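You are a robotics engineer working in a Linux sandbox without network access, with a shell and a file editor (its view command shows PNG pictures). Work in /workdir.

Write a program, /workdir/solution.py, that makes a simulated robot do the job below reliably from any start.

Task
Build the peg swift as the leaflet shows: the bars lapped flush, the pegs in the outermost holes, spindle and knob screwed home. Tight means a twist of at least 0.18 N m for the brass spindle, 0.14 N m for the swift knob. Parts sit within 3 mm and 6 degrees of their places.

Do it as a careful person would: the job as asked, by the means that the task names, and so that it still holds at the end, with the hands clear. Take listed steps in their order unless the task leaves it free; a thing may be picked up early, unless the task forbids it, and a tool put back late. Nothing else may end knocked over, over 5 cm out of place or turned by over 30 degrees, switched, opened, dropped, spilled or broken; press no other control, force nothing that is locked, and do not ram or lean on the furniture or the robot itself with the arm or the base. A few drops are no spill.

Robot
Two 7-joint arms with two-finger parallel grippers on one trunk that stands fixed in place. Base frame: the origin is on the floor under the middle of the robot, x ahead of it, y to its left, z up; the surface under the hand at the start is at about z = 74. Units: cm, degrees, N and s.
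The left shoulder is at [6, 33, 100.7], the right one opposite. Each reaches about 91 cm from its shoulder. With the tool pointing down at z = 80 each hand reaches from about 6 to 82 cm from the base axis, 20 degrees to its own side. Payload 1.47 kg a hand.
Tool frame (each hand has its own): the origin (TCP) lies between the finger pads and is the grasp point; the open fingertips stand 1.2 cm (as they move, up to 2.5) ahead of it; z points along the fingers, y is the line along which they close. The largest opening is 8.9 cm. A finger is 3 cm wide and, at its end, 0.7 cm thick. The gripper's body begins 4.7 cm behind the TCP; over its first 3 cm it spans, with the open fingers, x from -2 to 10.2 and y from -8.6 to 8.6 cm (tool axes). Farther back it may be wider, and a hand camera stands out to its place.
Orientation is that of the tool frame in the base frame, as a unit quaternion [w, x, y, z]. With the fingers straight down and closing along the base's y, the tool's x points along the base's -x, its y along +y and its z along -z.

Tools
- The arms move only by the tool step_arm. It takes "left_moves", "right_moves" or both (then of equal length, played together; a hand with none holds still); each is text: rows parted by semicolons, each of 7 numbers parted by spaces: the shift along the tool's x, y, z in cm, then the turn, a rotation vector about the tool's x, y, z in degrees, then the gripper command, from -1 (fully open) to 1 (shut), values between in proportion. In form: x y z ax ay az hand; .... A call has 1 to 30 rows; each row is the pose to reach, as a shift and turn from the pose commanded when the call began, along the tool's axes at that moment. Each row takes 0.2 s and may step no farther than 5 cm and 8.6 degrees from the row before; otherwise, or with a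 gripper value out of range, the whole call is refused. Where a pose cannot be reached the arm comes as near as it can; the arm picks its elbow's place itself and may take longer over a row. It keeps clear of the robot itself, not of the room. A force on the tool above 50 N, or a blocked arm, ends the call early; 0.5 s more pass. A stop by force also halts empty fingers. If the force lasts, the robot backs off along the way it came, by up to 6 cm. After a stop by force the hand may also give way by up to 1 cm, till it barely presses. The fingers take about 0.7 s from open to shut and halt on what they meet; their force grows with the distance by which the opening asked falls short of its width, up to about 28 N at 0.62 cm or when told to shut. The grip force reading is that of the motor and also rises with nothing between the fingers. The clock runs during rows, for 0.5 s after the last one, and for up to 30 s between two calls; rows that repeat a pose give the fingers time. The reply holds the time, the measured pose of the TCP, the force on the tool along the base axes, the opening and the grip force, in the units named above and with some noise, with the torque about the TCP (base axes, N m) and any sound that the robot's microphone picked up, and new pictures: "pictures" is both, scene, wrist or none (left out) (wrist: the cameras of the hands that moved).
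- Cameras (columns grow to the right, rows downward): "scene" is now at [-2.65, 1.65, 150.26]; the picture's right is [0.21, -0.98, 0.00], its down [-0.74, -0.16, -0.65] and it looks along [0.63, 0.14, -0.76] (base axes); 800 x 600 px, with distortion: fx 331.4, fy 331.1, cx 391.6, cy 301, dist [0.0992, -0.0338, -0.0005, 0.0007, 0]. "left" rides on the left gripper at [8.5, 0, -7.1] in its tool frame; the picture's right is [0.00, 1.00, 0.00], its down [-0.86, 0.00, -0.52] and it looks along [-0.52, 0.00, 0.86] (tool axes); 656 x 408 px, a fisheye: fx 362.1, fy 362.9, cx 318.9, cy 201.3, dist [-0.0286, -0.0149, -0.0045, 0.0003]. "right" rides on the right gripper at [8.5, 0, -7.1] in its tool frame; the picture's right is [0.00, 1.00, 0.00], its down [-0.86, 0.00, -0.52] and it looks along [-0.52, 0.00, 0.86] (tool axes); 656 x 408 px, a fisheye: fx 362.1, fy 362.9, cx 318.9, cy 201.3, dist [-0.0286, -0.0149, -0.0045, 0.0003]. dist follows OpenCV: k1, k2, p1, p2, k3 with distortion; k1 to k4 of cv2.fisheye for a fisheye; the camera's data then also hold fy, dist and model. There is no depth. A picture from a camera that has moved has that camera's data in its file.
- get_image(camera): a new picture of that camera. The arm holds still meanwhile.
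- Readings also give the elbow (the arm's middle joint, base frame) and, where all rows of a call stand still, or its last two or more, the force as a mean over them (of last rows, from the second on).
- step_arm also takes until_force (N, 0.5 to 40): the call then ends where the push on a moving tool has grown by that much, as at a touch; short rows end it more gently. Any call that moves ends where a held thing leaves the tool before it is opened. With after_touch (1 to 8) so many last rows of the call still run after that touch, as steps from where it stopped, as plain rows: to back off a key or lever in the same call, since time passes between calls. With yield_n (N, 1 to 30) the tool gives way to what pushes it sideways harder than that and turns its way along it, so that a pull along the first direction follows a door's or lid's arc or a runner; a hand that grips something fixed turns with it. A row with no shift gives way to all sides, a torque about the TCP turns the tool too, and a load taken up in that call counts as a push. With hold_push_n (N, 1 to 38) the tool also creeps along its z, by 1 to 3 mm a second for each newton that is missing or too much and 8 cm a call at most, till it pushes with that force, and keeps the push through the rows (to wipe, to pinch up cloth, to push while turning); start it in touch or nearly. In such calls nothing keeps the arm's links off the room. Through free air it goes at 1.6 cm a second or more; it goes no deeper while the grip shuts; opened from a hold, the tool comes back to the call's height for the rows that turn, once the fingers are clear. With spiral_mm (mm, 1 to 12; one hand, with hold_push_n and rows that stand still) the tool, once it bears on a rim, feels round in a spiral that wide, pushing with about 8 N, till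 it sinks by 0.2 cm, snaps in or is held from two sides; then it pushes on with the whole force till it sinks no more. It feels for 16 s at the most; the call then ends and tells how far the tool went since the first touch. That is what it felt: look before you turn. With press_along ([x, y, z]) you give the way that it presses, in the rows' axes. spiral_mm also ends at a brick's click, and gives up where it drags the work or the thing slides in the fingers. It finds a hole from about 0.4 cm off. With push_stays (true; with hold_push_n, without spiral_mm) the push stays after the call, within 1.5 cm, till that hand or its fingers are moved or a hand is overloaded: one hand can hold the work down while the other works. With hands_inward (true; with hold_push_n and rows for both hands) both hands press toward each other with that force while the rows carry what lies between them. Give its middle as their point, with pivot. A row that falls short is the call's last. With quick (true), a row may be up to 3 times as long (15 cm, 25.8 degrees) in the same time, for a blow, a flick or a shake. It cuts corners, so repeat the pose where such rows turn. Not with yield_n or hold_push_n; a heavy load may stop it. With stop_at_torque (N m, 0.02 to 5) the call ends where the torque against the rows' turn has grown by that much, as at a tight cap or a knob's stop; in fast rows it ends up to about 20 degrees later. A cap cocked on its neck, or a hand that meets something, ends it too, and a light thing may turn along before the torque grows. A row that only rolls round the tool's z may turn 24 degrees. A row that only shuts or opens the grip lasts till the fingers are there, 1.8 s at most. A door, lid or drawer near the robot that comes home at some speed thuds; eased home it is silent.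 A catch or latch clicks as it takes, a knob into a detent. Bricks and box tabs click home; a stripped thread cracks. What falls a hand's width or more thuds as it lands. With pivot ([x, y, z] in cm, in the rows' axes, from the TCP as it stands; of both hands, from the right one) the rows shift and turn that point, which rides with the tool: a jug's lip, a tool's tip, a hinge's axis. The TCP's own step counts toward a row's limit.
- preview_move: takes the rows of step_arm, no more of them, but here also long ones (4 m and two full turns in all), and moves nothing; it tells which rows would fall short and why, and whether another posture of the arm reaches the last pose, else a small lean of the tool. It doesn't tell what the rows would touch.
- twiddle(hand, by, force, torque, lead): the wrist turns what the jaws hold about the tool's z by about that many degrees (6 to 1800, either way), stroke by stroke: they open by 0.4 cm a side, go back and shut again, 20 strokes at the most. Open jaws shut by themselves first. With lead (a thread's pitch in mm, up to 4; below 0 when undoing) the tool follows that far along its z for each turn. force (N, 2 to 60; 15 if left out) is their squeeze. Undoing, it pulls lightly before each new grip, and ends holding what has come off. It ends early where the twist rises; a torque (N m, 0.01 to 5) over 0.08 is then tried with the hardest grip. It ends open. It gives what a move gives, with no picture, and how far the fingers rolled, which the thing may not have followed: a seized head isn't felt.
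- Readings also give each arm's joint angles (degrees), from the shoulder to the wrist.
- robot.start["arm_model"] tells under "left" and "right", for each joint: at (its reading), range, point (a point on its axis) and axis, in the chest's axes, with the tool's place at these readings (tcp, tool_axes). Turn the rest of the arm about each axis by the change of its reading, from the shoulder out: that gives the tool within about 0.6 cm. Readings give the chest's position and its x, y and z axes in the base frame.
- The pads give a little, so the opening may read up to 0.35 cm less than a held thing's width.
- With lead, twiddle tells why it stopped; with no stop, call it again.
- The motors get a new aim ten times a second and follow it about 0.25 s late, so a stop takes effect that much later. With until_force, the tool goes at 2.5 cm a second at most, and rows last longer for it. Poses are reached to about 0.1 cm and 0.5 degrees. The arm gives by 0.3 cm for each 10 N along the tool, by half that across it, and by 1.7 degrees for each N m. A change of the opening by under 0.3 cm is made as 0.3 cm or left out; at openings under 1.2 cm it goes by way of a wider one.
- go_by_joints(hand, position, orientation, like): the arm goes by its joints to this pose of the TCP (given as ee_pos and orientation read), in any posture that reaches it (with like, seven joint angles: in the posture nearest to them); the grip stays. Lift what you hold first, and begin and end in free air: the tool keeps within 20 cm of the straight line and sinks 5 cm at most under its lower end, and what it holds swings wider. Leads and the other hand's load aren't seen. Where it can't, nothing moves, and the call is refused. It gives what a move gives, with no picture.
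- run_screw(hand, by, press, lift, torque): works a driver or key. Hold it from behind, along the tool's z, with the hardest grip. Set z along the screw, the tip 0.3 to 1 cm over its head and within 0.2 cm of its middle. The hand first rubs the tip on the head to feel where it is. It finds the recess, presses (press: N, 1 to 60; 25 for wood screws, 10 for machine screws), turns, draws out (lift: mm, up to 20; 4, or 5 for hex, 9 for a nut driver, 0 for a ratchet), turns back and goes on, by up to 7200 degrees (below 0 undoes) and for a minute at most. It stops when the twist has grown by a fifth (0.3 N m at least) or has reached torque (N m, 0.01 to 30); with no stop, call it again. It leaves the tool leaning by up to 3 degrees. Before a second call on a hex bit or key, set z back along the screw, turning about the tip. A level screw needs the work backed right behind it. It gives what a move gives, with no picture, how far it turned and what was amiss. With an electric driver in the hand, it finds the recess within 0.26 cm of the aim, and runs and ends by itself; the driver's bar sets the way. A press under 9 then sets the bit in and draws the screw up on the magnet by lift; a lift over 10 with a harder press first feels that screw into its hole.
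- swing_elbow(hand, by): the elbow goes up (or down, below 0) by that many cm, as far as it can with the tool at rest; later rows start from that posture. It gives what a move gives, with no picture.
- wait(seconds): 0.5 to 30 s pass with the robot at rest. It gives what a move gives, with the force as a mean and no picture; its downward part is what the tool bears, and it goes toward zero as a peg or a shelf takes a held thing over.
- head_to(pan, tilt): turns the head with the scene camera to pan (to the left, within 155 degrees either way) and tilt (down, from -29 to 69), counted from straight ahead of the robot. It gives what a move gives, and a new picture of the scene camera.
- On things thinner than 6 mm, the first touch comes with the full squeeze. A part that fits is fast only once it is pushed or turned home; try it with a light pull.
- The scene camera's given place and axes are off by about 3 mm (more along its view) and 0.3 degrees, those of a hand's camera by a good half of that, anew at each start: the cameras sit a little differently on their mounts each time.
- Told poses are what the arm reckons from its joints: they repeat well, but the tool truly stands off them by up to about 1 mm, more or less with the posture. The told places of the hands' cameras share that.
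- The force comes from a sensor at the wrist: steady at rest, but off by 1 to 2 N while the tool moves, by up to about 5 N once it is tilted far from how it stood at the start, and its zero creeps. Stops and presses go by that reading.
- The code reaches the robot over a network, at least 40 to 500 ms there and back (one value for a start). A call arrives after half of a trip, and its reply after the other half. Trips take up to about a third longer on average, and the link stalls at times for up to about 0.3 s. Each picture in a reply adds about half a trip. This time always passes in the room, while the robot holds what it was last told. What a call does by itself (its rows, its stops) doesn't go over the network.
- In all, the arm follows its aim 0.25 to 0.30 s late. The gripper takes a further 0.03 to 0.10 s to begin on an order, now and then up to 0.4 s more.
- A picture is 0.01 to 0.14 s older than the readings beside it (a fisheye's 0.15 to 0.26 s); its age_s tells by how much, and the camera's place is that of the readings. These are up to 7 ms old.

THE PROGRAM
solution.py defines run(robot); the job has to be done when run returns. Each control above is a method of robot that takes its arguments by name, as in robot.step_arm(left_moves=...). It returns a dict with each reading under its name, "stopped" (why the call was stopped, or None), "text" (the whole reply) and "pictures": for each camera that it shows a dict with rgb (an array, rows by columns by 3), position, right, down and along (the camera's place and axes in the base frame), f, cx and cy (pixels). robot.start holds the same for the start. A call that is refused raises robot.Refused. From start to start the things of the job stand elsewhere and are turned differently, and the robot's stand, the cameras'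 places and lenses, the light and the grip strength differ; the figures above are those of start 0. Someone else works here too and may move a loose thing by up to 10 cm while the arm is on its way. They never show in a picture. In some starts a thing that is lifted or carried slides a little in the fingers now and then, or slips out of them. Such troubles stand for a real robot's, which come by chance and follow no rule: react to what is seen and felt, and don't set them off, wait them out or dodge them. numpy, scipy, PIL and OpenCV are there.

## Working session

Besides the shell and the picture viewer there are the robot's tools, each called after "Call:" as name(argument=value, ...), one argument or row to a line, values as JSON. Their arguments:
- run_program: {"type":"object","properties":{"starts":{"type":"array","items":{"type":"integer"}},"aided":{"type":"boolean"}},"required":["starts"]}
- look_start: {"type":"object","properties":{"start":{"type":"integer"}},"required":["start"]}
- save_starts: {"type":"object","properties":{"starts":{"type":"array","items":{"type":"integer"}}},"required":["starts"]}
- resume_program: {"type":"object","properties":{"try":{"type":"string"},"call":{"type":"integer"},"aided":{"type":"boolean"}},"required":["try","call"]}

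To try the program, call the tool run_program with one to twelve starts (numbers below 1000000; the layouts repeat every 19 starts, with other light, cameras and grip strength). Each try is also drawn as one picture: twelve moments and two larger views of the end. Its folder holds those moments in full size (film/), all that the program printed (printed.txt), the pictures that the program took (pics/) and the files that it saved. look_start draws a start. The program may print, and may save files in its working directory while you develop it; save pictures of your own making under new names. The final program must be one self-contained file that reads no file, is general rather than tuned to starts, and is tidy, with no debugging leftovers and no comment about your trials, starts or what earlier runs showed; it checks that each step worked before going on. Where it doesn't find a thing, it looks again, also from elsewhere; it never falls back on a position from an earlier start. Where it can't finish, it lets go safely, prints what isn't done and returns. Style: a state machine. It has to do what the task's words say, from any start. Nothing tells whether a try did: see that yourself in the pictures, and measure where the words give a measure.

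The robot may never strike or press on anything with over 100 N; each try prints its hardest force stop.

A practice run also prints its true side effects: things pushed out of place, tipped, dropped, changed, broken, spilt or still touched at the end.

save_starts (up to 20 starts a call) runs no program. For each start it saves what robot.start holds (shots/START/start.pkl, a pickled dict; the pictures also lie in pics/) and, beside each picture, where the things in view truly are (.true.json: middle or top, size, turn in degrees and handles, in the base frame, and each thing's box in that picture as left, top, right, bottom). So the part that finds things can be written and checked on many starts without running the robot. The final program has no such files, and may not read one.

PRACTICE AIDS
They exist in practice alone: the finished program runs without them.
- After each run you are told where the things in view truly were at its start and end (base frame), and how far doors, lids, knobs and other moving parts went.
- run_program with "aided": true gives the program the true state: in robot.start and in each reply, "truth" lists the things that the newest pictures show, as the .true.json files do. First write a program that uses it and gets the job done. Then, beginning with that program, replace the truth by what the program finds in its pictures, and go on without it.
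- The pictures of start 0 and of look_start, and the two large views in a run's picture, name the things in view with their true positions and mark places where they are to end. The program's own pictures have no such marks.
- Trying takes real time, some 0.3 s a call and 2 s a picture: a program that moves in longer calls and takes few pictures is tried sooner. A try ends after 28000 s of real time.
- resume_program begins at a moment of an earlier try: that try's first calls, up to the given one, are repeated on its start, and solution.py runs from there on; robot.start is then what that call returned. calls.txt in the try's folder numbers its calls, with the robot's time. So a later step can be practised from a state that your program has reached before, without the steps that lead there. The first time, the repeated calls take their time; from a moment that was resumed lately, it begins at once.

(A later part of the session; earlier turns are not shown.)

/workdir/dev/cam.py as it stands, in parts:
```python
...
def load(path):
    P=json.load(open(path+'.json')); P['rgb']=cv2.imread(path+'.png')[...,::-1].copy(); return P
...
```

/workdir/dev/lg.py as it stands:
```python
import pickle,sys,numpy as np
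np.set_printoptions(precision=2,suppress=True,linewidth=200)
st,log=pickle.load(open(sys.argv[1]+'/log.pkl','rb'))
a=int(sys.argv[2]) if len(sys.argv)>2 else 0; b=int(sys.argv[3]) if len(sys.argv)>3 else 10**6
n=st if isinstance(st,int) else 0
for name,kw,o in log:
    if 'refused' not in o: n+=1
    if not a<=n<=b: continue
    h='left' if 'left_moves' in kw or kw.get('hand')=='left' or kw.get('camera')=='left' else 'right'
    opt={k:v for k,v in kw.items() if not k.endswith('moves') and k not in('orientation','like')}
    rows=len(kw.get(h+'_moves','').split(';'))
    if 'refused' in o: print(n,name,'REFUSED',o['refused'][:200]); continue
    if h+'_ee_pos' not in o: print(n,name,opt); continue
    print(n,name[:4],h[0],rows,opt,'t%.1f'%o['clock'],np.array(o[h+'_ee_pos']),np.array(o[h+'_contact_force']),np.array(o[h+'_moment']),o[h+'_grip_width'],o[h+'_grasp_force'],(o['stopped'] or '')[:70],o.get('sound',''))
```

```bash
cd /workdir && python dev/ov.py r028_start11 723 737 744 754 779 809 c=2 && python dev/lg.py runs/028_start11 712 779 | cut -c1-200
```

```text
712 step l 4 {} t1220.4 [65.16 10.62 88.11] [ 0.5  0.7 -0.3] [-0.12  0.06  0.02] 4.97 0.1  
713 step l 1 {'pictures': 'wrist'} t1221.2 [65.18 10.61 88.16] [ 0.7  0.7 -0.2] [-0.12  0.08  0.02] 4.97 0.1  
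714 step l 3 {} t1222.7 [65.15 10.63 86.03] [ 0.6  0.7 -0.4] [-0.13  0.06  0.02] 4.97 0.1  
715 step l 8 {'until_force': 5.0} t1224.9 [65.19 10.6  83.04] [0.8 0.3 0.1] [-0.06  0.09  0.02] 4.97 0.0  
716 step l 5 {} t1226.5 [63.06 11.63 83.07] [ 0.5  0.5 -0.3] [-0.09  0.04  0.02] 4.99 0.2  
717 step l 2 {} t1227.5 [63.21 11.53 83.08] [ 0.6  0.6 -0.2] [-0.1   0.06  0.02] 4.97 0.0  
718 step l 2 {} t1228.5 [63.2  11.54 83.08] [ 0.6  0.5 -0.2] [-0.09  0.06  0.02] 4.97 0.1  
719 step l 1 {} t1229.7 [63.2  11.58 83.09] [ 0.6  0.2 -0.2] [-0.1   0.04  0.05] 3.61 25.0  
720 step r 1 {} t1230.5 [ 26.52 -54.99  99.87] [0.4 0.3 1.1] [-0.04  0.04 -0.02] 3.91 0.1  
721 go_b r 1 {'hand': 'right', 'position': [62.98815342111503, -22.75213746002857, 99.05407954726441]} t1233.2 [ 63.01 -22.67  99.1 ] [0.2 0.3 1.2] [-0.05  0.   -0.01] 3.96 0.0  
722 step r 3 {} t1234.4 [ 63.02 -22.84  92.87] [0.1 0.5 1.4] [-0.07 -0.01 -0.01] 3.96 0.0  
723 step r 1 {'pictures': 'wrist'} t1235.3 [ 62.98 -22.85  92.82] [0.2 0.3 1.1] [-0.04  0.01 -0.01] 3.96 0.0  
724 step r 1 {} t1236.2 [ 62.97 -22.84  92.79] [0.1 0.3 1.2] [-0.04  0.01 -0.01] 3.96 0.1  
725 step r 1 {} t1237.0 [ 62.35 -22.13  92.76] [0.3 0.1 1.3] [-0.01  0.04 -0.01] 3.96 0.1  
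726 step r 4 {} t1238.5 [ 62.23 -22.05  87.32] [-0.1  0.1  1.1] [-0.01 -0.03 -0.02] 3.96 0.2  
727 step r 2 {} t1239.5 [ 62.24 -22.05  87.36] [-0.1  0.2  1.1] [-0.02 -0.04 -0.02] 3.96 0.1  
728 step r 2 {} t1240.5 [ 62.36 -22.13  87.25] [-0.1  0.5  1.1] [-0.07 -0.03 -0.01] 3.91 0.1  
729 step r 2 {} t1241.5 [ 62.25 -22.02  87.26] [0.1 0.1 1.1] [-0.01 -0.01 -0.02] 3.96 0.0  
730 step r 2 {} t1242.5 [ 62.26 -22.14  87.26] [0.2 0.3 1.2] [-0.04  0.02 -0.02] 3.96 0.1  
731 step r 7 {'until_force': 8.0} t1244.5 [ 62.31 -22.12  84.8 ] [0.2 0.3 1.3] [-0.04  0.01 -0.01] 3.91 0.0  
732 step r 2 {} t1245.5 [ 62.31 -22.11  84.83] [0.3 0.3 1.2] [-0.03  0.02  0.  ] 3.91 0.1  
733 step r 1 {} t1246.8 [ 62.31 -22.12  84.83] [0.3 0.5 1.6] [-0.09  0.03 -0.01] 2.05 24.7  
734 step r 1 {'pictures': 'wrist'} t1247.6 [ 62.31 -22.12  84.83] [0.3 0.5 1.4] [-0.09  0.02 -0.01] 2.05 25.6  
735 step r 5 {} t1250.0 [ 62.31 -22.13  87.24] [0.3 0.5 0.8] [-0.06  0.03 -0.02] 2.05 25.0  
736 step r 9 {} t1252.4 [ 51.48 -12.77  94.38] [0.2 0.2 0.9] [-0.01  0.   -0.01] 2.05 25.2  
737 step r 1 {'pictures': 'wrist'} t1253.2 [ 51.47 -12.78  94.37] [0.2 0.2 1. ] [-0.02  0.01 -0.02] 2.05 24.6  
738 step r 2 {} t1255.3 [ 52.77 -16.66  93.25] [0.2 0.2 0.9] [-0.02  0.02 -0.01] 2.05 24.7  
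739 step r 2 {} t1256.3 [ 52.81 -16.68  92.28] [0.3 0.2 1.3] [-0.01  0.04 -0.01] 2.05 24.7  
740 step r 20 {'until_force': 3.0} t1261.1 [ 52.82 -16.63  90.53] [0.8 0.7 1.9] [-0.02  0.   -0.01] 2.05 25.1 stopped in row 20 (right hand): the force on the tool changed by as mu 
741 step r 2 {'until_force': 3.0} t1262.9 [ 52.8  -16.71  90.46] [0.  0.5 2.9] [-0.04  0.1  -0.01] 2.05 24.8  
742 step r 6 {} t1264.7 [ 52.77 -16.7   93.15] [0.1 0.3 1. ] [-0.03  0.   -0.01] 2.05 24.5  
743 step r 2 {} t1265.9 [ 51.5  -12.78  94.34] [0.5 0.2 0.9] [-0.01  0.06 -0.02] 2.05 24.9  
744 step r 1 {'pictures': 'wrist'} t1266.7 [ 51.51 -12.8   94.35] [0.1 0.1 0.9] [ 0.   -0.01 -0.01] 2.05 25.0  
745 step r 2 {} t1268.8 [ 52.71 -16.72  93.33] [0.2 0.4 1. ] [-0.04  0.02 -0.01] 2.05 25.6  
746 step r 2 {} t1269.8 [ 52.57 -16.71  92.35] [0.3 0.2 1.1] [-0.01  0.02 -0.01] 2.05 25.3  
747 step r 2 {} t1270.8 [ 52.71 -16.81  92.37] [0.4 0.4 1. ] [-0.03  0.03 -0.01] 2.05 24.6  
748 step r 2 {} t1271.8 [ 52.59 -16.72  92.26] [0.2 0.4 0.9] [-0.04  0.02 -0.01] 2.05 25.1  
749 step r 2 {} t1272.8 [ 52.71 -16.82  92.23] [0.1 0.6 1. ] [-0.07  0.01 -0.01] 2.05 25.1  
750 step r 2 {} t1273.8 [ 52.71 -16.7   92.34] [0.1 0.3 1.2] [-0.02  0.01 -0.01] 2.05 24.8  
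751 step r 20 {'until_force': 3.0} t1278.4 [ 52.69 -16.69  90.57] [0.1 0.4 3.1] [-0.04 -0.03 -0.01] 2.05 25.0  
752 step r 6 {} t1280.3 [ 52.62 -16.77  93.22] [0.1 0.4 0.9] [-0.06  0.   -0.02] 2.05 24.6  
753 step r 2 {} t1281.3 [ 51.5  -12.76  94.35] [0.3 0.6 1. ] [-0.08  0.03 -0.02] 2.05 24.9  
754 step r 1 {'pictures': 'wrist'} t1282.3 [ 51.51 -12.8   94.36] [0.3 0.5 1. ] [-0.06  0.03 -0.01] 2.05 25.0  
755 step r 2 {} t1283.6 [ 52.46 -16.96  93.34] [0.3 0.4 0.9] [-0.05  0.01 -0.02] 2.05 24.7  
756 step r 2 {} t1284.6 [ 52.49 -16.83  92.37] [0.1 0.3 0.8] [-0.04 -0.01 -0.01] 2.05 25.1  
757 step r 2 {} t1285.6 [ 52.48 -16.83  92.22] [0.3 0.5 0.9] [-0.06  0.02 -0.01] 2.05 25.0  
758 step r 2 {} t1286.6 [ 52.61 -16.93  92.36] [0.2 0.3 0.8] [-0.03  0.01 -0.02] 2.05 25.1  
759 step r 2 {} t1287.6 [ 52.47 -16.95  92.33] [0.1 0.3 0.8] [-0.03 -0.01 -0.01] 2.05 24.9  
760 step r 2 {} t1288.6 [ 52.48 -16.83  92.34] [0.2 0.3 0.9] [-0.02  0.   -0.02] 2.05 25.1  
761 step r 20 {'until_force': 3.0} t1290.7 [ 52.54 -16.86  91.9 ] [0.3 0.3 1.7] [-0.01 -0.01  0.  ] 2.05 24.8 stopped in row 8 (right hand): the force on the tool changed by as muc 
762 step r 15 {'until_force': 3.0} t1292.4 [ 52.54 -16.83  91.68] [0.  0.5 1.7] [-0.04 -0.04  0.  ] 2.05 25.1 stopped in row 6 (right hand): the force on the tool changed by as muc 
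763 step r 13 {'until_force': 3.0} t1294.2 [ 52.55 -16.85  91.52] [0.4 0.2 1.5] [-0.02 -0.01 -0.01] 2.05 24.9 stopped in row 6 (right hand): the force on the tool changed by as muc 
764 step r 11 {'until_force': 3.0} t1295.8 [ 52.52 -16.82  91.34] [0.5 0.4 1.4] [-0.02 -0.03 -0.01] 2.05 24.6 stopped in row 6 (right hand): the force on the tool changed by as muc 
765 step r 10 {'until_force': 3.0} t1297.4 [ 52.54 -16.84  91.26] [0.6 0.1 2. ] [ 0.01  0.   -0.01] 2.05 25.1 stopped in row 5 (right hand): the force on the tool changed by as muc 
766 wait r 1 {'seconds': 0.5} t1298.5 [ 52.54 -16.83  91.26] [0.4 0.3 1.7] [-0.02  0.02 -0.01] 2.05 24.6  
767 wait r 1 {'seconds': 0.5} t1299.6 [ 52.54 -16.83  91.26] [0.3 0.2 1.6] [-0.01  0.02 -0.01] 2.05 24.9  
768 wait r 1 {'seconds': 0.5} t1300.7 [ 52.54 -16.84  91.26] [0.4 0.2 1.5] [-0.01  0.04 -0.01] 2.05 25.4  
769 step l 4 {} t1302.0 [63.23 11.44 83.81] [ 0.9  0.5 -0.1] [-0.06  0.09 -0.03] 3.61 24.9  
770 step l 4 {} t1303.5 [63.22 11.44 83.82] [0.8 0.4 0.4] [-0.01  0.09  0.01] 3.61 25.1  
771 step l 4 {} t1304.9 [63.21 11.44 83.84] [0.6 0.6 2. ] [0.01 0.09 0.03] 3.61 24.9  
772 step l 4 {} t1306.4 [63.22 11.44 83.86] [0.2 0.5 3.1] [0.06 0.1  0.  ] 3.61 24.9  
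773 step l 4 {} t1307.8 [63.21 11.42 83.88] [-0.2  0.8  4.5] [ 0.06  0.14 -0.01] 3.61 24.8  
774 step l 4 {} t1309.2 [63.24 11.41 83.88] [-0.7  1.1  5.8] [ 0.05  0.17 -0.06] 3.61 25.0  
775 step l 4 {} t1310.6 [63.24 11.4  83.91] [-0.6  1.   6. ] [ 0.06  0.21 -0.04] 3.61 25.3  
776 step l 4 {} t1312.0 [63.29 11.41 83.93] [-1.3  1.4  8.7] [ 0.07  0.27 -0.15] 3.61 24.6  
777 step r 1 {} t1314.4 [ 52.7  -16.73  91.38] [-0.2  0.4  1.1] [-0.04 -0.05 -0.02] 3.13 0.1  
778 step r 4 {} t1315.8 [ 52.51 -16.84  94.05] [0.2 0.3 1.1] [-0.02  0.02 -0.03] 3.13 0.0  
779 step r 1 {'pictures': 'wrist'} t1316.6 [ 52.52 -16.84  94.05] [0.1 0.2 1.3] [ 0.    0.   -0.02] 3.13 0.1  
```

View /tmp/a.png

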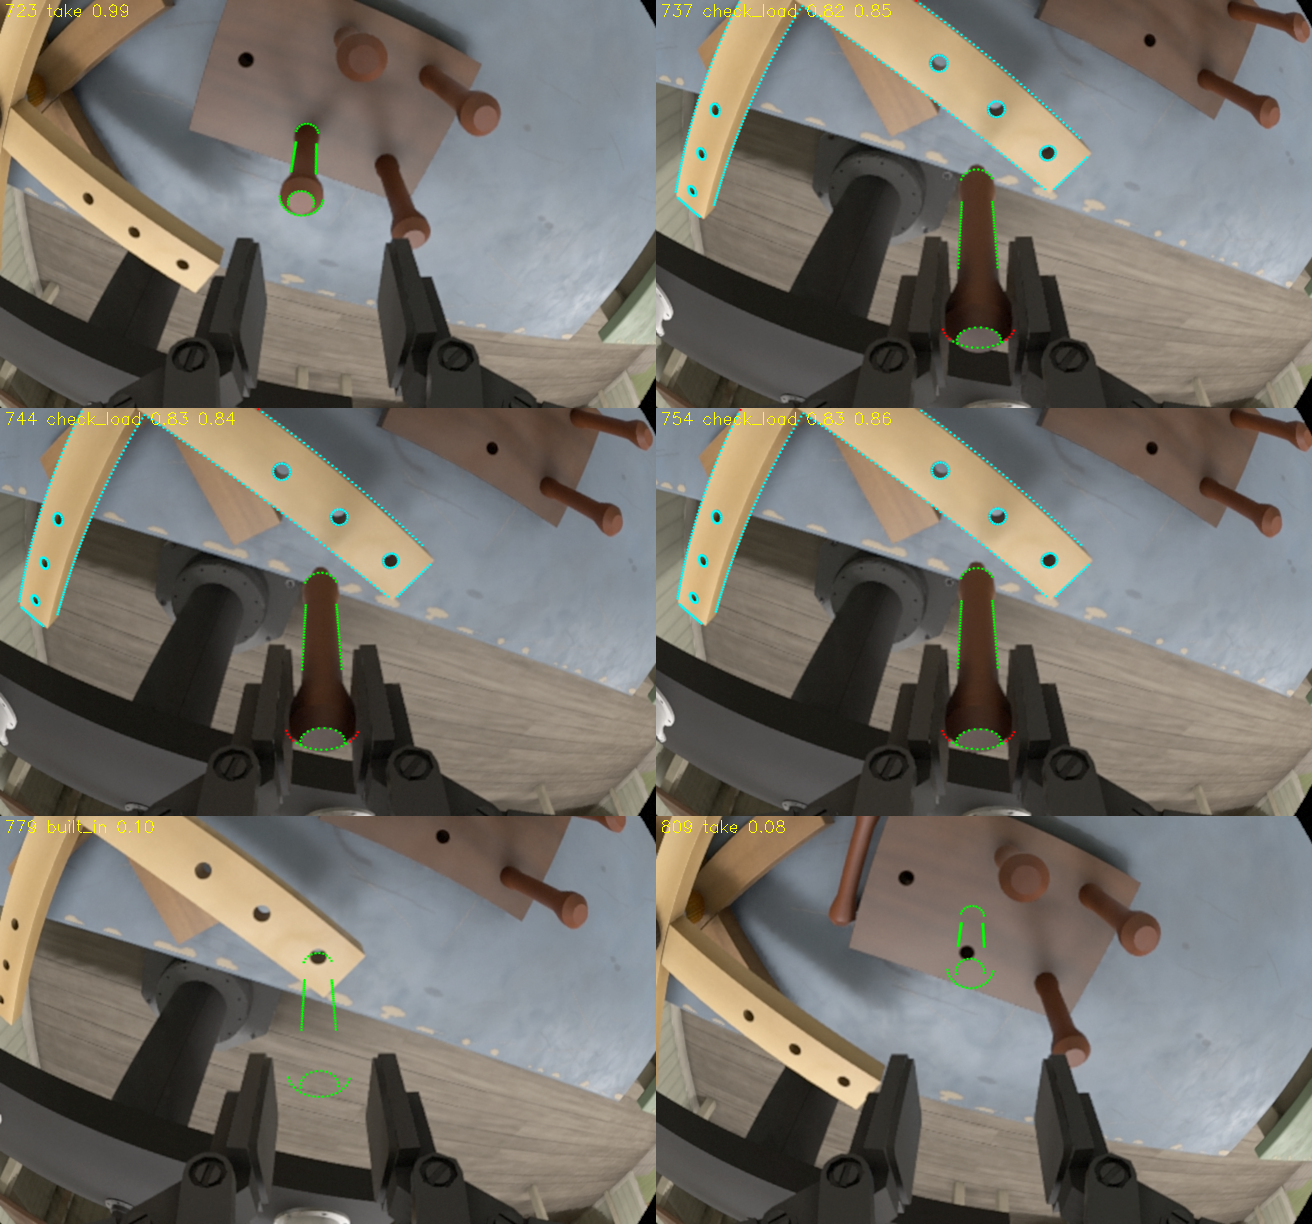

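```bash
cd /workdir && python - <<'E'
import pickle,numpy as np
np.set_printoptions(precision=2,suppress=True,linewidth=200)
for r,a,b in (('11',718,777),('14',836,882)):
    st,log=pickle.load(open(f'runs/028_start{r}/log.pkl','rb'))
    for n,(name,kw,o) in enumerate(log,1):
        if a<=n<=b and (n%3==0 or o['stopped'] or 'until_force' in kw): print(n,np.array(o['left_ee_pos']),np.array(o['left_contact_force']),np.array(o['left_moment']),'|',np.array(o['right_ee_pos']),np.array(o['right_contact_force']),(o['stopped'] or '')[:30])
print(log[840][2]['text']); 
st,log=pickle.load(open(f'runs/028_start11/log.pkl','rb')); print(log[739][2]['text']); print(log[760][2]['text'])
E
python dev/lg.py runs/028_start8 420 437 | cut -c1-220; python - <<'E'
import pickle
st,log=pickle.load(open(f'/workdir/runs/028_start8/log.pkl','rb')); print(log[432][1]);print(log[432][2]['text'])
E
```

```text
720 [63.21 11.57 83.1 ] [0.7 0.8 0.2] [-0.11  0.06  0.02] | [ 26.52 -54.99  99.87] [0.4 0.3 1.1] 
723 [63.2  11.56 83.09] [ 0.6  0.5 -0.1] [-0.09  0.07  0.03] | [ 62.98 -22.85  92.82] [0.2 0.3 1.1] 
726 [63.2  11.56 83.09] [0.7 0.5 0.1] [-0.09  0.09  0.02] | [ 62.23 -22.05  87.32] [-0.1  0.1  1.1] 
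729 [63.2  11.56 83.09] [ 0.9  0.3 -0.2] [-0.06  0.09  0.03] | [ 62.25 -22.02  87.26] [0.1 0.1 1.1] 
731 [63.2  11.56 83.1 ] [0.6 0.5 0.1] [-0.08  0.08  0.02] | [ 62.31 -22.12  84.8 ] [0.2 0.3 1.3] 
732 [63.2  11.56 83.09] [ 0.7  0.4 -0.1] [-0.06  0.08  0.01] | [ 62.31 -22.11  84.83] [0.3 0.3 1.2] 
735 [63.2  11.56 83.09] [ 0.7  0.5 -0.1] [-0.08  0.08  0.02] | [ 62.31 -22.13  87.24] [0.3 0.5 0.8] 
738 [63.2  11.56 83.09] [0.6 0.4 0.1] [-0.07  0.06  0.02] | [ 52.77 -16.66  93.25] [0.2 0.2 0.9] 
740 [63.19 11.53 83.21] [ 0.8 -0.3  0.7] [-0.06  0.01  0.01] | [ 52.82 -16.63  90.53] [0.8 0.7 1.9] stopped in row 20 (right hand)
741 [63.19 11.53 83.25] [0.  0.2 1.2] [0.04 0.   0.07] | [ 52.8  -16.71  90.46] [0.  0.5 2.9] 
744 [63.2  11.53 83.16] [ 0.8  0.7 -1.3] [-0.03  0.02  0.05] | [ 51.51 -12.8   94.35] [0.1 0.1 0.9] 
747 [63.2  11.54 83.16] [ 0.5  0.7 -1.2] [-0.02  0.01  0.03] | [ 52.71 -16.81  92.37] [0.4 0.4 1. ] 
750 [63.2  11.54 83.16] [ 0.5  0.8 -1.2] [-0.03  0.02  0.02] | [ 52.71 -16.7   92.34] [0.1 0.3 1.2] 
751 [63.2  11.53 83.26] [0.3 0.1 1.4] [ 0.   -0.01  0.01] | [ 52.69 -16.69  90.57] [0.1 0.4 3.1] 
753 [63.21 11.54 83.16] [ 1.   0.5 -1.4] [0.05 0.01 0.04] | [ 51.5  -12.76  94.35] [0.3 0.6 1. ] 
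756 [63.2  11.54 83.17] [ 0.5  0.7 -1.3] [0.01 0.03 0.01] | [ 52.49 -16.83  92.37] [0.1 0.3 0.8] 
759 [63.2  11.54 83.16] [ 0.4  0.6 -1.3] [0.   0.03 0.01] | [ 52.47 -16.95  92.33] [0.1 0.3 0.8] 
761 [63.19 11.48 83.37] [0.7 0.5 0.3] [-0.12  0.07  0.  ] | [ 52.54 -16.86  91.9 ] [0.3 0.3 1.7] stopped in row 8 (right hand):
762 [63.25 11.49 83.51] [0.8 1.  1.1] [-0.25  0.13  0.  ] | [ 52.54 -16.83  91.68] [0.  0.5 1.7] stopped in row 6 (right hand):
763 [63.23 11.46 83.64] [1.1 0.5 0.7] [-0.16  0.12  0.01] | [ 52.55 -16.85  91.52] [0.4 0.2 1.5] stopped in row 6 (right hand):
764 [63.23 11.46 83.74] [1.2 0.4 0.5] [-0.12  0.11  0.  ] | [ 52.52 -16.82  91.34] [0.5 0.4 1.4] stopped in row 6 (right hand):
765 [63.21 11.46 83.79] [ 1.1  0.5 -0.1] [-0.14  0.1   0.  ] | [ 52.54 -16.84  91.26] [0.6 0.1 2. ] stopped in row 5 (right hand):
768 [63.21 11.46 83.79] [ 0.7  0.7 -0.5] [-0.15  0.1   0.  ] | [ 52.54 -16.84  91.26] [0.4 0.2 1.5] 
771 [63.21 11.44 83.84] [0.6 0.6 2. ] [0.01 0.09 0.03] | [ 52.57 -16.81  91.13] [-0.2  0.   6.8] 
774 [63.24 11.41 83.88] [-0.7  1.1  5.8] [ 0.05  0.17 -0.06] | [ 52.63 -16.8   91.08] [-0.3  0.6 11.9] 
777 [63.28 11.44 83.31] [1.4 1.6 0.6] [-0.19  0.14  0.04] | [ 52.7  -16.73  91.38] [-0.2  0.4  1.1] 
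837 [63.22 10.43 83.05] [-0.1 -0.2  0. ] [ 0.06 -0.09  0.06] | [ 52.82 -17.85  93.25] [-0.6  0.7  1.3] 
840 [63.24 10.44 83.18] [ 0.2 -0.7  0.5] [ 0.05 -0.07 -0.01] | [ 52.8  -17.83  91.15] [-0.4  0.8  2.5] stopped in row 15 (right hand)
841 [63.27 10.43 83.34] [-0.7 -0.5  2.9] [ 0.21 -0.1  -0.08] | [ 52.74 -17.84  90.56] [-0.3  0.6  4.5] 
843 [63.25 10.44 83.09] [-0.5 -0.7 -1.4] [ 0.22 -0.12  0.  ] | [ 51.67 -13.86  94.5 ] [-0.5  0.4  1.2] 
846 [63.24 10.45 83.09] [-0.4 -0.7 -1.2] [ 0.22 -0.11  0.  ] | [ 52.61 -17.83  92.25] [-0.7  0.5  1. ] 
849 [63.24 10.45 83.09] [-0.6 -0.6 -1.3] [ 0.2  -0.13  0.  ] | [ 52.64 -17.84  92.11] [-0.6  0.5  1.4] 
851 [63.24 10.44 83.27] [-0.1 -1.   0.5] [ 0.09 -0.05 -0.04] | [ 52.71 -17.84  91.01] [-0.3  0.7  1.9] stopped in row 15 (right hand)
852 [63.23 10.45 83.39] [-0.7 -0.5  0.8] [ 0.05 -0.08 -0.01] | [ 52.77 -17.84  90.73] [-0.7  0.5  2. ] stopped in row 7 (right hand):
853 [63.23 10.44 83.49] [-1.2 -0.3  2.6] [ 0.24 -0.1  -0.03] | [ 52.73 -17.85  90.55] [-1.1  0.3  4.6] 
855 [63.27 10.42 83.32] [-0.6 -0.5 -1.5] [ 0.2  -0.12  0.  ] | [ 51.72 -13.9   94.39] [-0.6  0.7  1.2] 
858 [63.27 10.43 83.32] [-0.6 -0.4 -1.5] [ 0.21 -0.11 -0.02] | [ 52.79 -17.77  92.16] [-0.8  0.5  1.2] 
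859 [63.27 10.43 83.48] [-0.6 -0.2  0.2] [ 0.04 -0.05  0.  ] | [ 52.81 -17.74  91.22] [-1.   0.8  1.6] stopped in row 13 (right hand)
860 [63.28 10.41 83.61] [-0.8 -0.5  2.3] [ 0.23 -0.12  0.02] | [ 52.79 -17.75  90.44] [-0.9  0.3  4.2] 
861 [63.27 10.44 83.45] [-0.5 -0.3 -1.8] [ 0.22 -0.11 -0.02] | [ 52.79 -17.86  92.97] [-0.6  0.8  0.9] 
864 [63.26 10.44 83.45] [-0.4 -0.2 -1.4] [ 0.18 -0.08 -0.03] | [ 52.49 -17.86  93.06] [-0.4  0.8  1.4] 
867 [63.26 10.43 83.45] [-0.5 -0.3 -1.5] [ 0.17 -0.1  -0.02] | [ 52.5  -17.87  92.17] [-1.   0.5  1.5] 
868 [63.28 10.43 83.65] [-0.5 -0.2  0.4] [ 0.   -0.05 -0.04] | [ 52.5  -17.84  91.1 ] [-0.7  1.1  1.9] stopped in row 15 (right hand)
869 [63.24 10.4  83.73] [-0.1 -0.5 -0.1] [ 0.03 -0.04 -0.01] | [ 52.57 -17.85  90.99] [-0.5  1.1  2.2] stopped in row 6 (right hand):
870 [63.24 10.4  83.73] [-0.2 -0.3 -0.4] [ 0.02 -0.02 -0.02] | [ 52.46 -17.85  90.99] [-0.7  0.8  2.1] 
873 [63.24 10.4  83.76] [-0.7 -0.4  0.1] [ 0.12 -0.05 -0.02] | [ 52.48 -17.84  90.92] [-1.   0.7  3.8] 
876 [63.26 10.41 83.82] [-1.3 -0.2  3.8] [ 0.2  -0.07  0.02] | [ 52.54 -17.84  90.82] [-1.5  1.   8.3] 
879 [63.35 10.35 83.83] [-3.   0.6  7.9] [ 0.23 -0.03 -0.2 ] | [ 52.67 -17.8   90.76] [-1.3  0.9 12.9] 
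882 [63.27 10.45 83.06] [0.1 0.3 0.4] [-0.01 -0.06  0.04] | [ 52.91 -17.79  91.01] [-0.8  0.7  1.4] 
clock: 1444.6
left_ee_pos: [63.27, 10.43, 83.34]
left_orientation: [0.005, -0.571, 0.821, 0.003]
left_contact_force: [-0.7, -0.5, 2.9]
left_moment: [0.21, -0.1, -0.08]
left_grip_width: 3.6
left_grasp_force: 27.5
left_joint angles: [21.0, 36.0, 1.0, 89.0, -1.6, 55.0, -87.6]
left_elbow: [26.0, 25.2, 121.3]
right_ee_pos: [52.74, -17.84, 90.56]
right_orientation: [-0.001, 0.984, 0.175, 0.009]
right_contact_force: [-0.3, 0.6, 4.5]
right_moment: [-0.07, -0.14, 0.01]
right_grip_width: 2.04
right_grasp_force: 28.3
right_joint angles: [11.3, 7.3, 6.9, 119.1, -1.1, 52.7, -1.4]
right_elbow: [14.6, -30.6, 129.08]
right joints allow a turn about the tool's z of: [180.0, -170.0]
chest position: [-0.01, -0.0, 100.7]
chest axes: [[1.0, 0.0, 0.0001], [0.0, 1.0, 0.0], [-0.0001, 0.0, 1.0]]
head pan, tilt: [7.9, 48.0]
clock: 1261.1
left_ee_pos: [63.19, 11.53, 83.21]
left_orientation: [0.004, -0.572, 0.82, -0.001]
left_contact_force: [0.8, -0.3, 0.7]
left_moment: [-0.06, 0.01, 0.01]
left_grip_width: 3.61
left_grasp_force: 24.8
left_joint angles: [22.0, 35.0, -1.6, 91.0, 0.7, 53.8, -90.0]
left_elbow: [25.61, 25.19, 121.67]
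right_ee_pos: [52.82, -16.63, 90.53]
right_orientation: [0.003, 0.985, 0.173, -0.002]
right_contact_force: [0.8, 0.7, 1.9]
right_moment: [-0.02, 0.0, -0.01]
right_grip_width: 2.05
right_grasp_force: 25.1
right_joint angles: [14.3, 9.0, 5.3, 116.5, -1.4, 54.8, 0.4]
right_elbow: [15.3, -30.11, 128.8]
right joints allow a turn about the tool's z of: [180.0, -180.0]
chest position: [0.01, 0.01, 100.7]
chest axes: [[1.0, 0.0, 0.0], [0.0, 1.0, 0.0], [0.0, 0.0, 1.0]]
head pan, tilt: [8.0, 48.0]
stopped in row 20 (right hand): the force on the tool changed by as much as was asked; the commanded pose now lies on the row's line, as far along as the tool got
clock: 1290.7
left_ee_pos: [63.19, 11.48, 83.37]
left_orientation: [0.006, -0.571, 0.821, 0.001]
left_contact_force: [0.7, 0.5, 0.3]
left_moment: [-0.12, 0.07, 0.0]
left_grip_width: 3.61
left_grasp_force: 24.8
left_joint angles: [22.1, 34.9, -1.7, 90.8, 0.5, 54.0, -89.8]
left_elbow: [25.61, 25.19, 121.67]
right_ee_pos: [52.54, -16.86, 91.9]
right_orientation: [0.005, 0.984, 0.176, -0.015]
right_contact_force: [0.3, 0.3, 1.7]
right_moment: [-0.01, -0.01, 0.0]
right_grip_width: 2.05
right_grasp_force: 24.8
right_joint angles: [13.9, 8.4, 5.6, 114.5, -1.2, 58.9, -0.2]
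right_elbow: [15.12, -30.21, 128.89]
right joints allow a turn about the tool's z of: [170.0, -180.0]
chest position: [0.01, 0.01, 100.7]
chest axes: [[1.0, 0.0, 0.0], [0.0, 1.0, 0.0], [0.0, 0.0, 1.0]]
head pan, tilt: [8.0, 48.0]
stopped in row 8 (right hand): the force on the tool changed by as much as was asked; the commanded pose now lies on the row's line, as far along as the tool got
420 go_b l 1 {'hand': 'left', 'position': [48.812668169250145, 30.351557320036683, 99.04066785651575]} t786.1 [48.82 30.29 99.01] [-0.2  0.3 -0.7] [-0.04 -0.03  0.01] 5.58 0.0  
421 step l 5 {} t787.8 [48.8  30.39 84.8 ] [-0.2  0.3 -0.9] [-0.05 -0.04  0.  ] 5.58 0.1  
422 step l 1 {'pictures': 'wrist'} t788.8 [48.81 30.39 84.8 ] [-0.2  0.2 -0.8] [-0.04 -0.03  0.  ] 5.58 0.1  
423 step l 1 {} t789.9 [48.81 30.39 84.81] [-0.1  0.6 -0.8] [-0.09 -0.01  0.01] 5.58 0.0  
424 step l 1 {} t790.9 [48.77 30.16 84.69] [-0.2  0.6 -0.9] [-0.09 -0.03  0.01] 5.58 0.0  
425 step l 4 {} t792.4 [48.77 30.23 79.34] [-0.4  0.2 -0.7] [-0.04 -0.06  0.01] 5.58 0.0  
426 step l 2 {} t793.5 [48.76 30.22 79.25] [-0.3  0.3 -0.6] [-0.05 -0.04  0.01] 5.58 0.2  
427 step l 7 {'until_force': 8.0} t795.7 [48.95 30.17 77.12] [-2.   0.9  5.7] [-0.1  -0.32  0.01] 5.58 0.7  
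428 step l 2 {} t796.9 [49.   30.18 77.08] [-0.7  0.4 10.9] [-0.09 -0.48  0.04] 5.68 1.6  
429 step l 2 {} t798.0 [48.93 30.18 77.06] [-0.9  0.6 13.6] [-0.07 -0.66  0.02] 5.68 3.0  
430 step l 2 {} t799.1 [49.03 30.18 77.02] [ 0.2  0.6 15.9] [-0.04 -0.71  0.  ] 5.75 3.7  
431 step l 2 {} t800.4 [48.84 30.18 76.99] [-0.6 -0.1 18.4] [-0.07 -0.82  0.03] 5.71 3.9  
432 step l 2 {} t801.5 [48.96 30.21 76.95] [ 0.1  0.  20.4] [-0.09 -0.95  0.  ] 5.81 5.1  
433 step l 1 {} t802.8 [49.16 30.23 77.15] [-0.2  0.6 -2.6] [-0.18 -0.03 -0.01] 3.6 21.6 stopped in row 1 (left hand): the force on the tool passed its limit a 
434 step l 1 {'pictures': 'wrist'} t803.8 [49.23 30.21 77.22] [-0.4  0.5 -2.5] [-0.15 -0.06 -0.01] 3.6 20.9  
435 step l 5 {} t805.7 [49.16 30.21 79.72] [-0.4  0.1 -2.7] [-0.09 -0.06  0.  ] 3.6 21.3  
436 step l 17 {} t809.8 [49.44 -3.22 88.78] [-0.5  0.5 -2.4] [-0.15 -0.05  0.01] 3.6 20.8  
437 step l 1 {'pictures': 'wrist'} t810.7 [49.44 -3.18 88.78] [-0.5  0.5 -2.3] [-0.14 -0.05  0.  ] 3.6 21.5  
{'left_moves': '0.0000 0.0000 0.0000 0.0000 0.0000 0.0000 1.0000'}
clock: 802.8
left_ee_pos: [49.16, 30.23, 77.15]
left_orientation: [0.015, 0.702, 0.712, 0.014]
left_contact_force: [-0.2, 0.6, -2.6]
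left_mean force: [2.5, 0.2, 21.72]
left_moment: [-0.18, -0.03, -0.01]
left_grip_width: 3.6
left_grasp_force: 21.6
left_joint angles: [2.6, 13.0, 1.0, 139.0, -0.8, 25.7, 95.1]
left_elbow: [17.69, 32.38, 128.09]
right_ee_pos: [26.49, -55.02, 99.78]
right_orientation: [0.0, 0.902, 0.431, 0.001]
right_contact_force: [-0.6, 0.0, 0.0]
right_mean force: [-0.72, 0.41, 0.12]
right_moment: [0.01, -0.09, 0.0]
right_grip_width: 4.76
right_grasp_force: 0.1
right_joint angles: [-46.4, -35.0, -0.6, 143.1, -0.2, 71.9, -97.9]
right_elbow: [-2.7, -24.01, 127.7]
left joints allow a turn about the tool's z of: [310.0, -120.0]
chest position: [0.03, 0.0, 100.7]
chest axes: [[1.0, 0.0, -0.0002], [0.0, 1.0, 0.0], [0.0002, 0.0, 1.0]]
head pan, tilt: [8.0, 48.0]
stops so far: 1, the hardest at 50 N
stopped in row 1 (left hand): the force on the tool passed its limit at 50 N (the readings are from after the stop); the commanded pose is now the measured one
```

```bash
cd /workdir && python dev/ov.py r028_start0 201 209 220 r028_start8 503 516 414 r028_start11 218 397 532 c=3 z=2 w=600; ls -la runs/027_start8 runs/026_start8; python dev/lg.py runs/028_start11 262 300 | cut -c1-200
```

```text
runs/026_start8:
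total 25568
drwxr-xr-x  2 agent agent     4096 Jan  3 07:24 .
drwxr-xr-x 50 agent agent     4096 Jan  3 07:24 ..
-rw-r--r--  1 agent agent     7220 Jan  1  1970 calls.txt
-rw-r--r--  1 agent agent 23970150 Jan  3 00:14 dev.pkl
-rw-r--r--  1 agent agent  1312333 Jan  1  1970 film.png
-rw-r--r--  1 agent agent   768619 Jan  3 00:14 log.pkl
-rw-r--r--  1 agent agent     9170 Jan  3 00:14 printed.txt
-rw-r--r--  1 agent agent    91051 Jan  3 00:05 solution.py

runs/027_start8:
total 26064
drwxr-xr-x  2 agent agent     4096 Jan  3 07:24 .
drwxr-xr-x 50 agent agent     4096 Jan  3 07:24 ..
-rw-r--r--  1 agent agent   276909 Jan  1  1970 calls.txt
-rw-r--r--  1 agent agent 23645780 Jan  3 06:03 dev.pkl
-rw-r--r--  1 agent agent  1364767 Jan  1  1970 film.png
-rw-r--r--  1 agent agent  1135986 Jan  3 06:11 log.pkl
-rw-r--r--  1 agent agent   155310 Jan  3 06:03 printed.txt
-rw-r--r--  1 agent agent    91726 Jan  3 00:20 solution.py
262 step l 1 {} t493.0 [58.08  1.94 79.65] [-0.6  0.4  0.4] [ 0.   -0.05 -0.01] 2.99 25.8  
263 step l 30 {'hold_push_n': 6, 'stop_at_torque': 0.1} t500.4 [58.11  1.97 79.62] [-3.1  3.1  5.7] [0.01 0.17 0.05] 2.99 24.6  
264 step l 30 {'hold_push_n': 6, 'stop_at_torque': 0.1} t507.1 [58.18  1.96 79.54] [-1.1  2.1  6.4] [-0.04  0.12  0.04] 2.99 24.8  
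265 step l 9 {'hold_push_n': 6, 'stop_at_torque': 0.1} t509.5 [58.17  1.92 79.51] [-1.2  1.9  6. ] [-0.15  0.15  0.04] 2.99 24.8  
266 step l 1 {} t510.9 [58.17  1.93 79.51] [0.1 0.2 0. ] [-0.04  0.01  0.01] 4.6 0.0  
267 step l 2 {} t511.9 [58.14  1.87 83.16] [ 0.2  0.1 -0.5] [-0.03  0.01  0.01] 4.6 0.2  
268 step l 16 {} t515.7 [58.17  1.98 83.16] [0.  0.4 0.2] [-0.06 -0.02  0.01] 4.6 0.2  
269 step l 1 {'pictures': 'wrist'} t516.5 [58.15  1.95 83.17] [0.1 0.2 0. ] [-0.04  0.01  0.01] 4.6 0.0  
270 step l 3 {} t517.8 [58.06  1.83 79.64] [0.3 0.6 0.3] [-0.09  0.03  0.01] 4.6 0.1  
271 step l 2 {} t518.9 [58.18  1.84 79.65] [0.2 0.4 0. ] [-0.07  0.02  0.01] 4.6 0.0  
272 step l 2 {} t519.9 [58.16  1.97 79.64] [0.6 0.5 0. ] [-0.09  0.09  0.01] 4.6 0.0  
273 step l 2 {} t520.9 [58.18  1.87 79.68] [0.3 0.4 0.3] [-0.08  0.04  0.01] 4.6 0.1  
274 step l 1 {} t522.5 [58.17  1.86 79.69] [0.3 0.6 0.2] [-0.12  0.05  0.05] 2.92 24.6  
275 step l 30 {'hold_push_n': 6, 'stop_at_torque': 0.1} t531.1 [58.28  1.89 79.62] [-1.4  2.8  6.2] [-0.17  0.16  0.05] 2.92 24.6  
276 step l 30 {'hold_push_n': 6, 'stop_at_torque': 0.1} t534.2 [58.3   1.85 79.6 ] [-0.3  0.5  0.1] [ 0.06  0.15 -0.04] 2.88 24.8 stopped in row 13 (left hand): the torque grew by the amount asked; th
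277 step l 4 {'hold_push_n': 11} t535.6 [58.37  1.81 79.6 ] [-5.1  3.8 11.7] [-0.01  0.2   0.24] 2.92 24.0  
278 wait r 1 {'seconds': 0.5} t536.7 [ 26.47 -54.95  99.88] [ 0.6 -0.7  0.3] [0.08 0.07 0.  ] 4.05 0.1  
279 wait r 1 {'seconds': 0.5} t537.8 [ 26.47 -54.95  99.88] [ 0.5 -0.4  0.4] [0.05 0.07 0.01] 4.05 0.0  
280 wait r 1 {'seconds': 0.5} t538.8 [ 26.47 -54.95  99.88] [ 0.4 -0.5  0.5] [0.05 0.05 0.  ] 4.05 0.0  
281 step l 4 {'hold_push_n': 11} t540.3 [58.41  1.77 79.57] [-4.4  2.4 10.9] [-0.02  0.18  0.29] 2.92 24.2  
282 wait r 1 {'seconds': 0.5} t541.4 [ 26.47 -54.95  99.87] [ 0.3 -0.8  0.3] [0.1  0.03 0.  ] 4.05 0.1  
283 wait r 1 {'seconds': 0.5} t542.5 [ 26.47 -54.95  99.87] [ 0.2 -0.6  0.3] [0.07 0.03 0.  ] 4.05 0.1  
284 wait r 1 {'seconds': 0.5} t543.5 [ 26.47 -54.95  99.87] [ 0.5 -0.7  0.3] [0.07 0.06 0.01] 4.05 0.0  
285 step l 4 {'hold_push_n': 11} t544.9 [58.39  1.75 79.52] [-2.2  1.   9.9] [-0.01  0.23  0.29] 2.97 24.6  
286 wait r 1 {'seconds': 0.5} t546.0 [ 26.47 -54.95  99.87] [ 0.3 -0.6  0.3] [0.07 0.03 0.  ] 4.05 0.0  
287 wait r 1 {'seconds': 0.5} t547.1 [ 26.47 -54.95  99.87] [ 0.4 -0.6  0.3] [0.06 0.05 0.01] 4.05 0.1  
288 wait r 1 {'seconds': 0.5} t548.1 [ 26.47 -54.95  99.87] [ 0.6 -0.6  0.3] [0.06 0.07 0.01] 4.05 0.1  
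289 step l 4 {'hold_push_n': 11} t549.5 [58.4   1.73 79.49] [-2.4  1.1 11.5] [0.04 0.25 0.23] 2.97 25.2  
290 wait r 1 {'seconds': 0.5} t550.6 [ 26.47 -54.95  99.87] [ 0.6 -0.5  0.2] [0.06 0.07 0.  ] 4.05 0.0  
291 wait r 1 {'seconds': 0.5} t551.7 [ 26.48 -54.95  99.87] [ 0.4 -0.5  0.3] [0.05 0.05 0.  ] 4.05 0.0  
292 wait r 1 {'seconds': 0.5} t552.7 [ 26.47 -54.95  99.87] [ 0.4 -0.5  0.4] [0.06 0.05 0.  ] 4.05 0.0  
293 step l 4 {'hold_push_n': 11} t554.1 [58.43  1.7  79.44] [-2.4  1.1 11.7] [-0.03  0.27  0.26] 2.99 24.7  
294 wait r 1 {'seconds': 0.5} t555.2 [ 26.47 -54.95  99.87] [ 0.6 -0.6  0.4] [0.06 0.08 0.  ] 4.05 0.0  
295 wait r 1 {'seconds': 0.5} t556.3 [ 26.47 -54.95  99.87] [ 0.5 -0.4  0.4] [0.04 0.06 0.  ] 4.05 0.0  
296 wait r 1 {'seconds': 0.5} t557.4 [ 26.47 -54.95  99.87] [ 0.5 -0.6  0.4] [0.07 0.06 0.  ] 4.05 0.1  
297 step l 4 {'hold_push_n': 11} t558.8 [58.44  1.7  79.4 ] [-2.8  1.3 12.1] [-0.03  0.27  0.24] 2.99 25.2  
298 wait r 1 {'seconds': 0.5} t559.8 [ 26.47 -54.95  99.87] [ 0.5 -0.6  0.4] [0.07 0.06 0.  ] 4.05 0.0  
299 wait r 1 {'seconds': 0.5} t560.9 [ 26.47 -54.95  99.87] [ 0.4 -0.6  0.2] [0.07 0.05 0.  ] 4.05 0.1  
300 wait r 1 {'seconds': 0.5} t562.0 [ 26.47 -54.95  99.87] [ 0.5 -0.6  0.4] [0.06 0.07 0.01] 4.05 0.0  
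```

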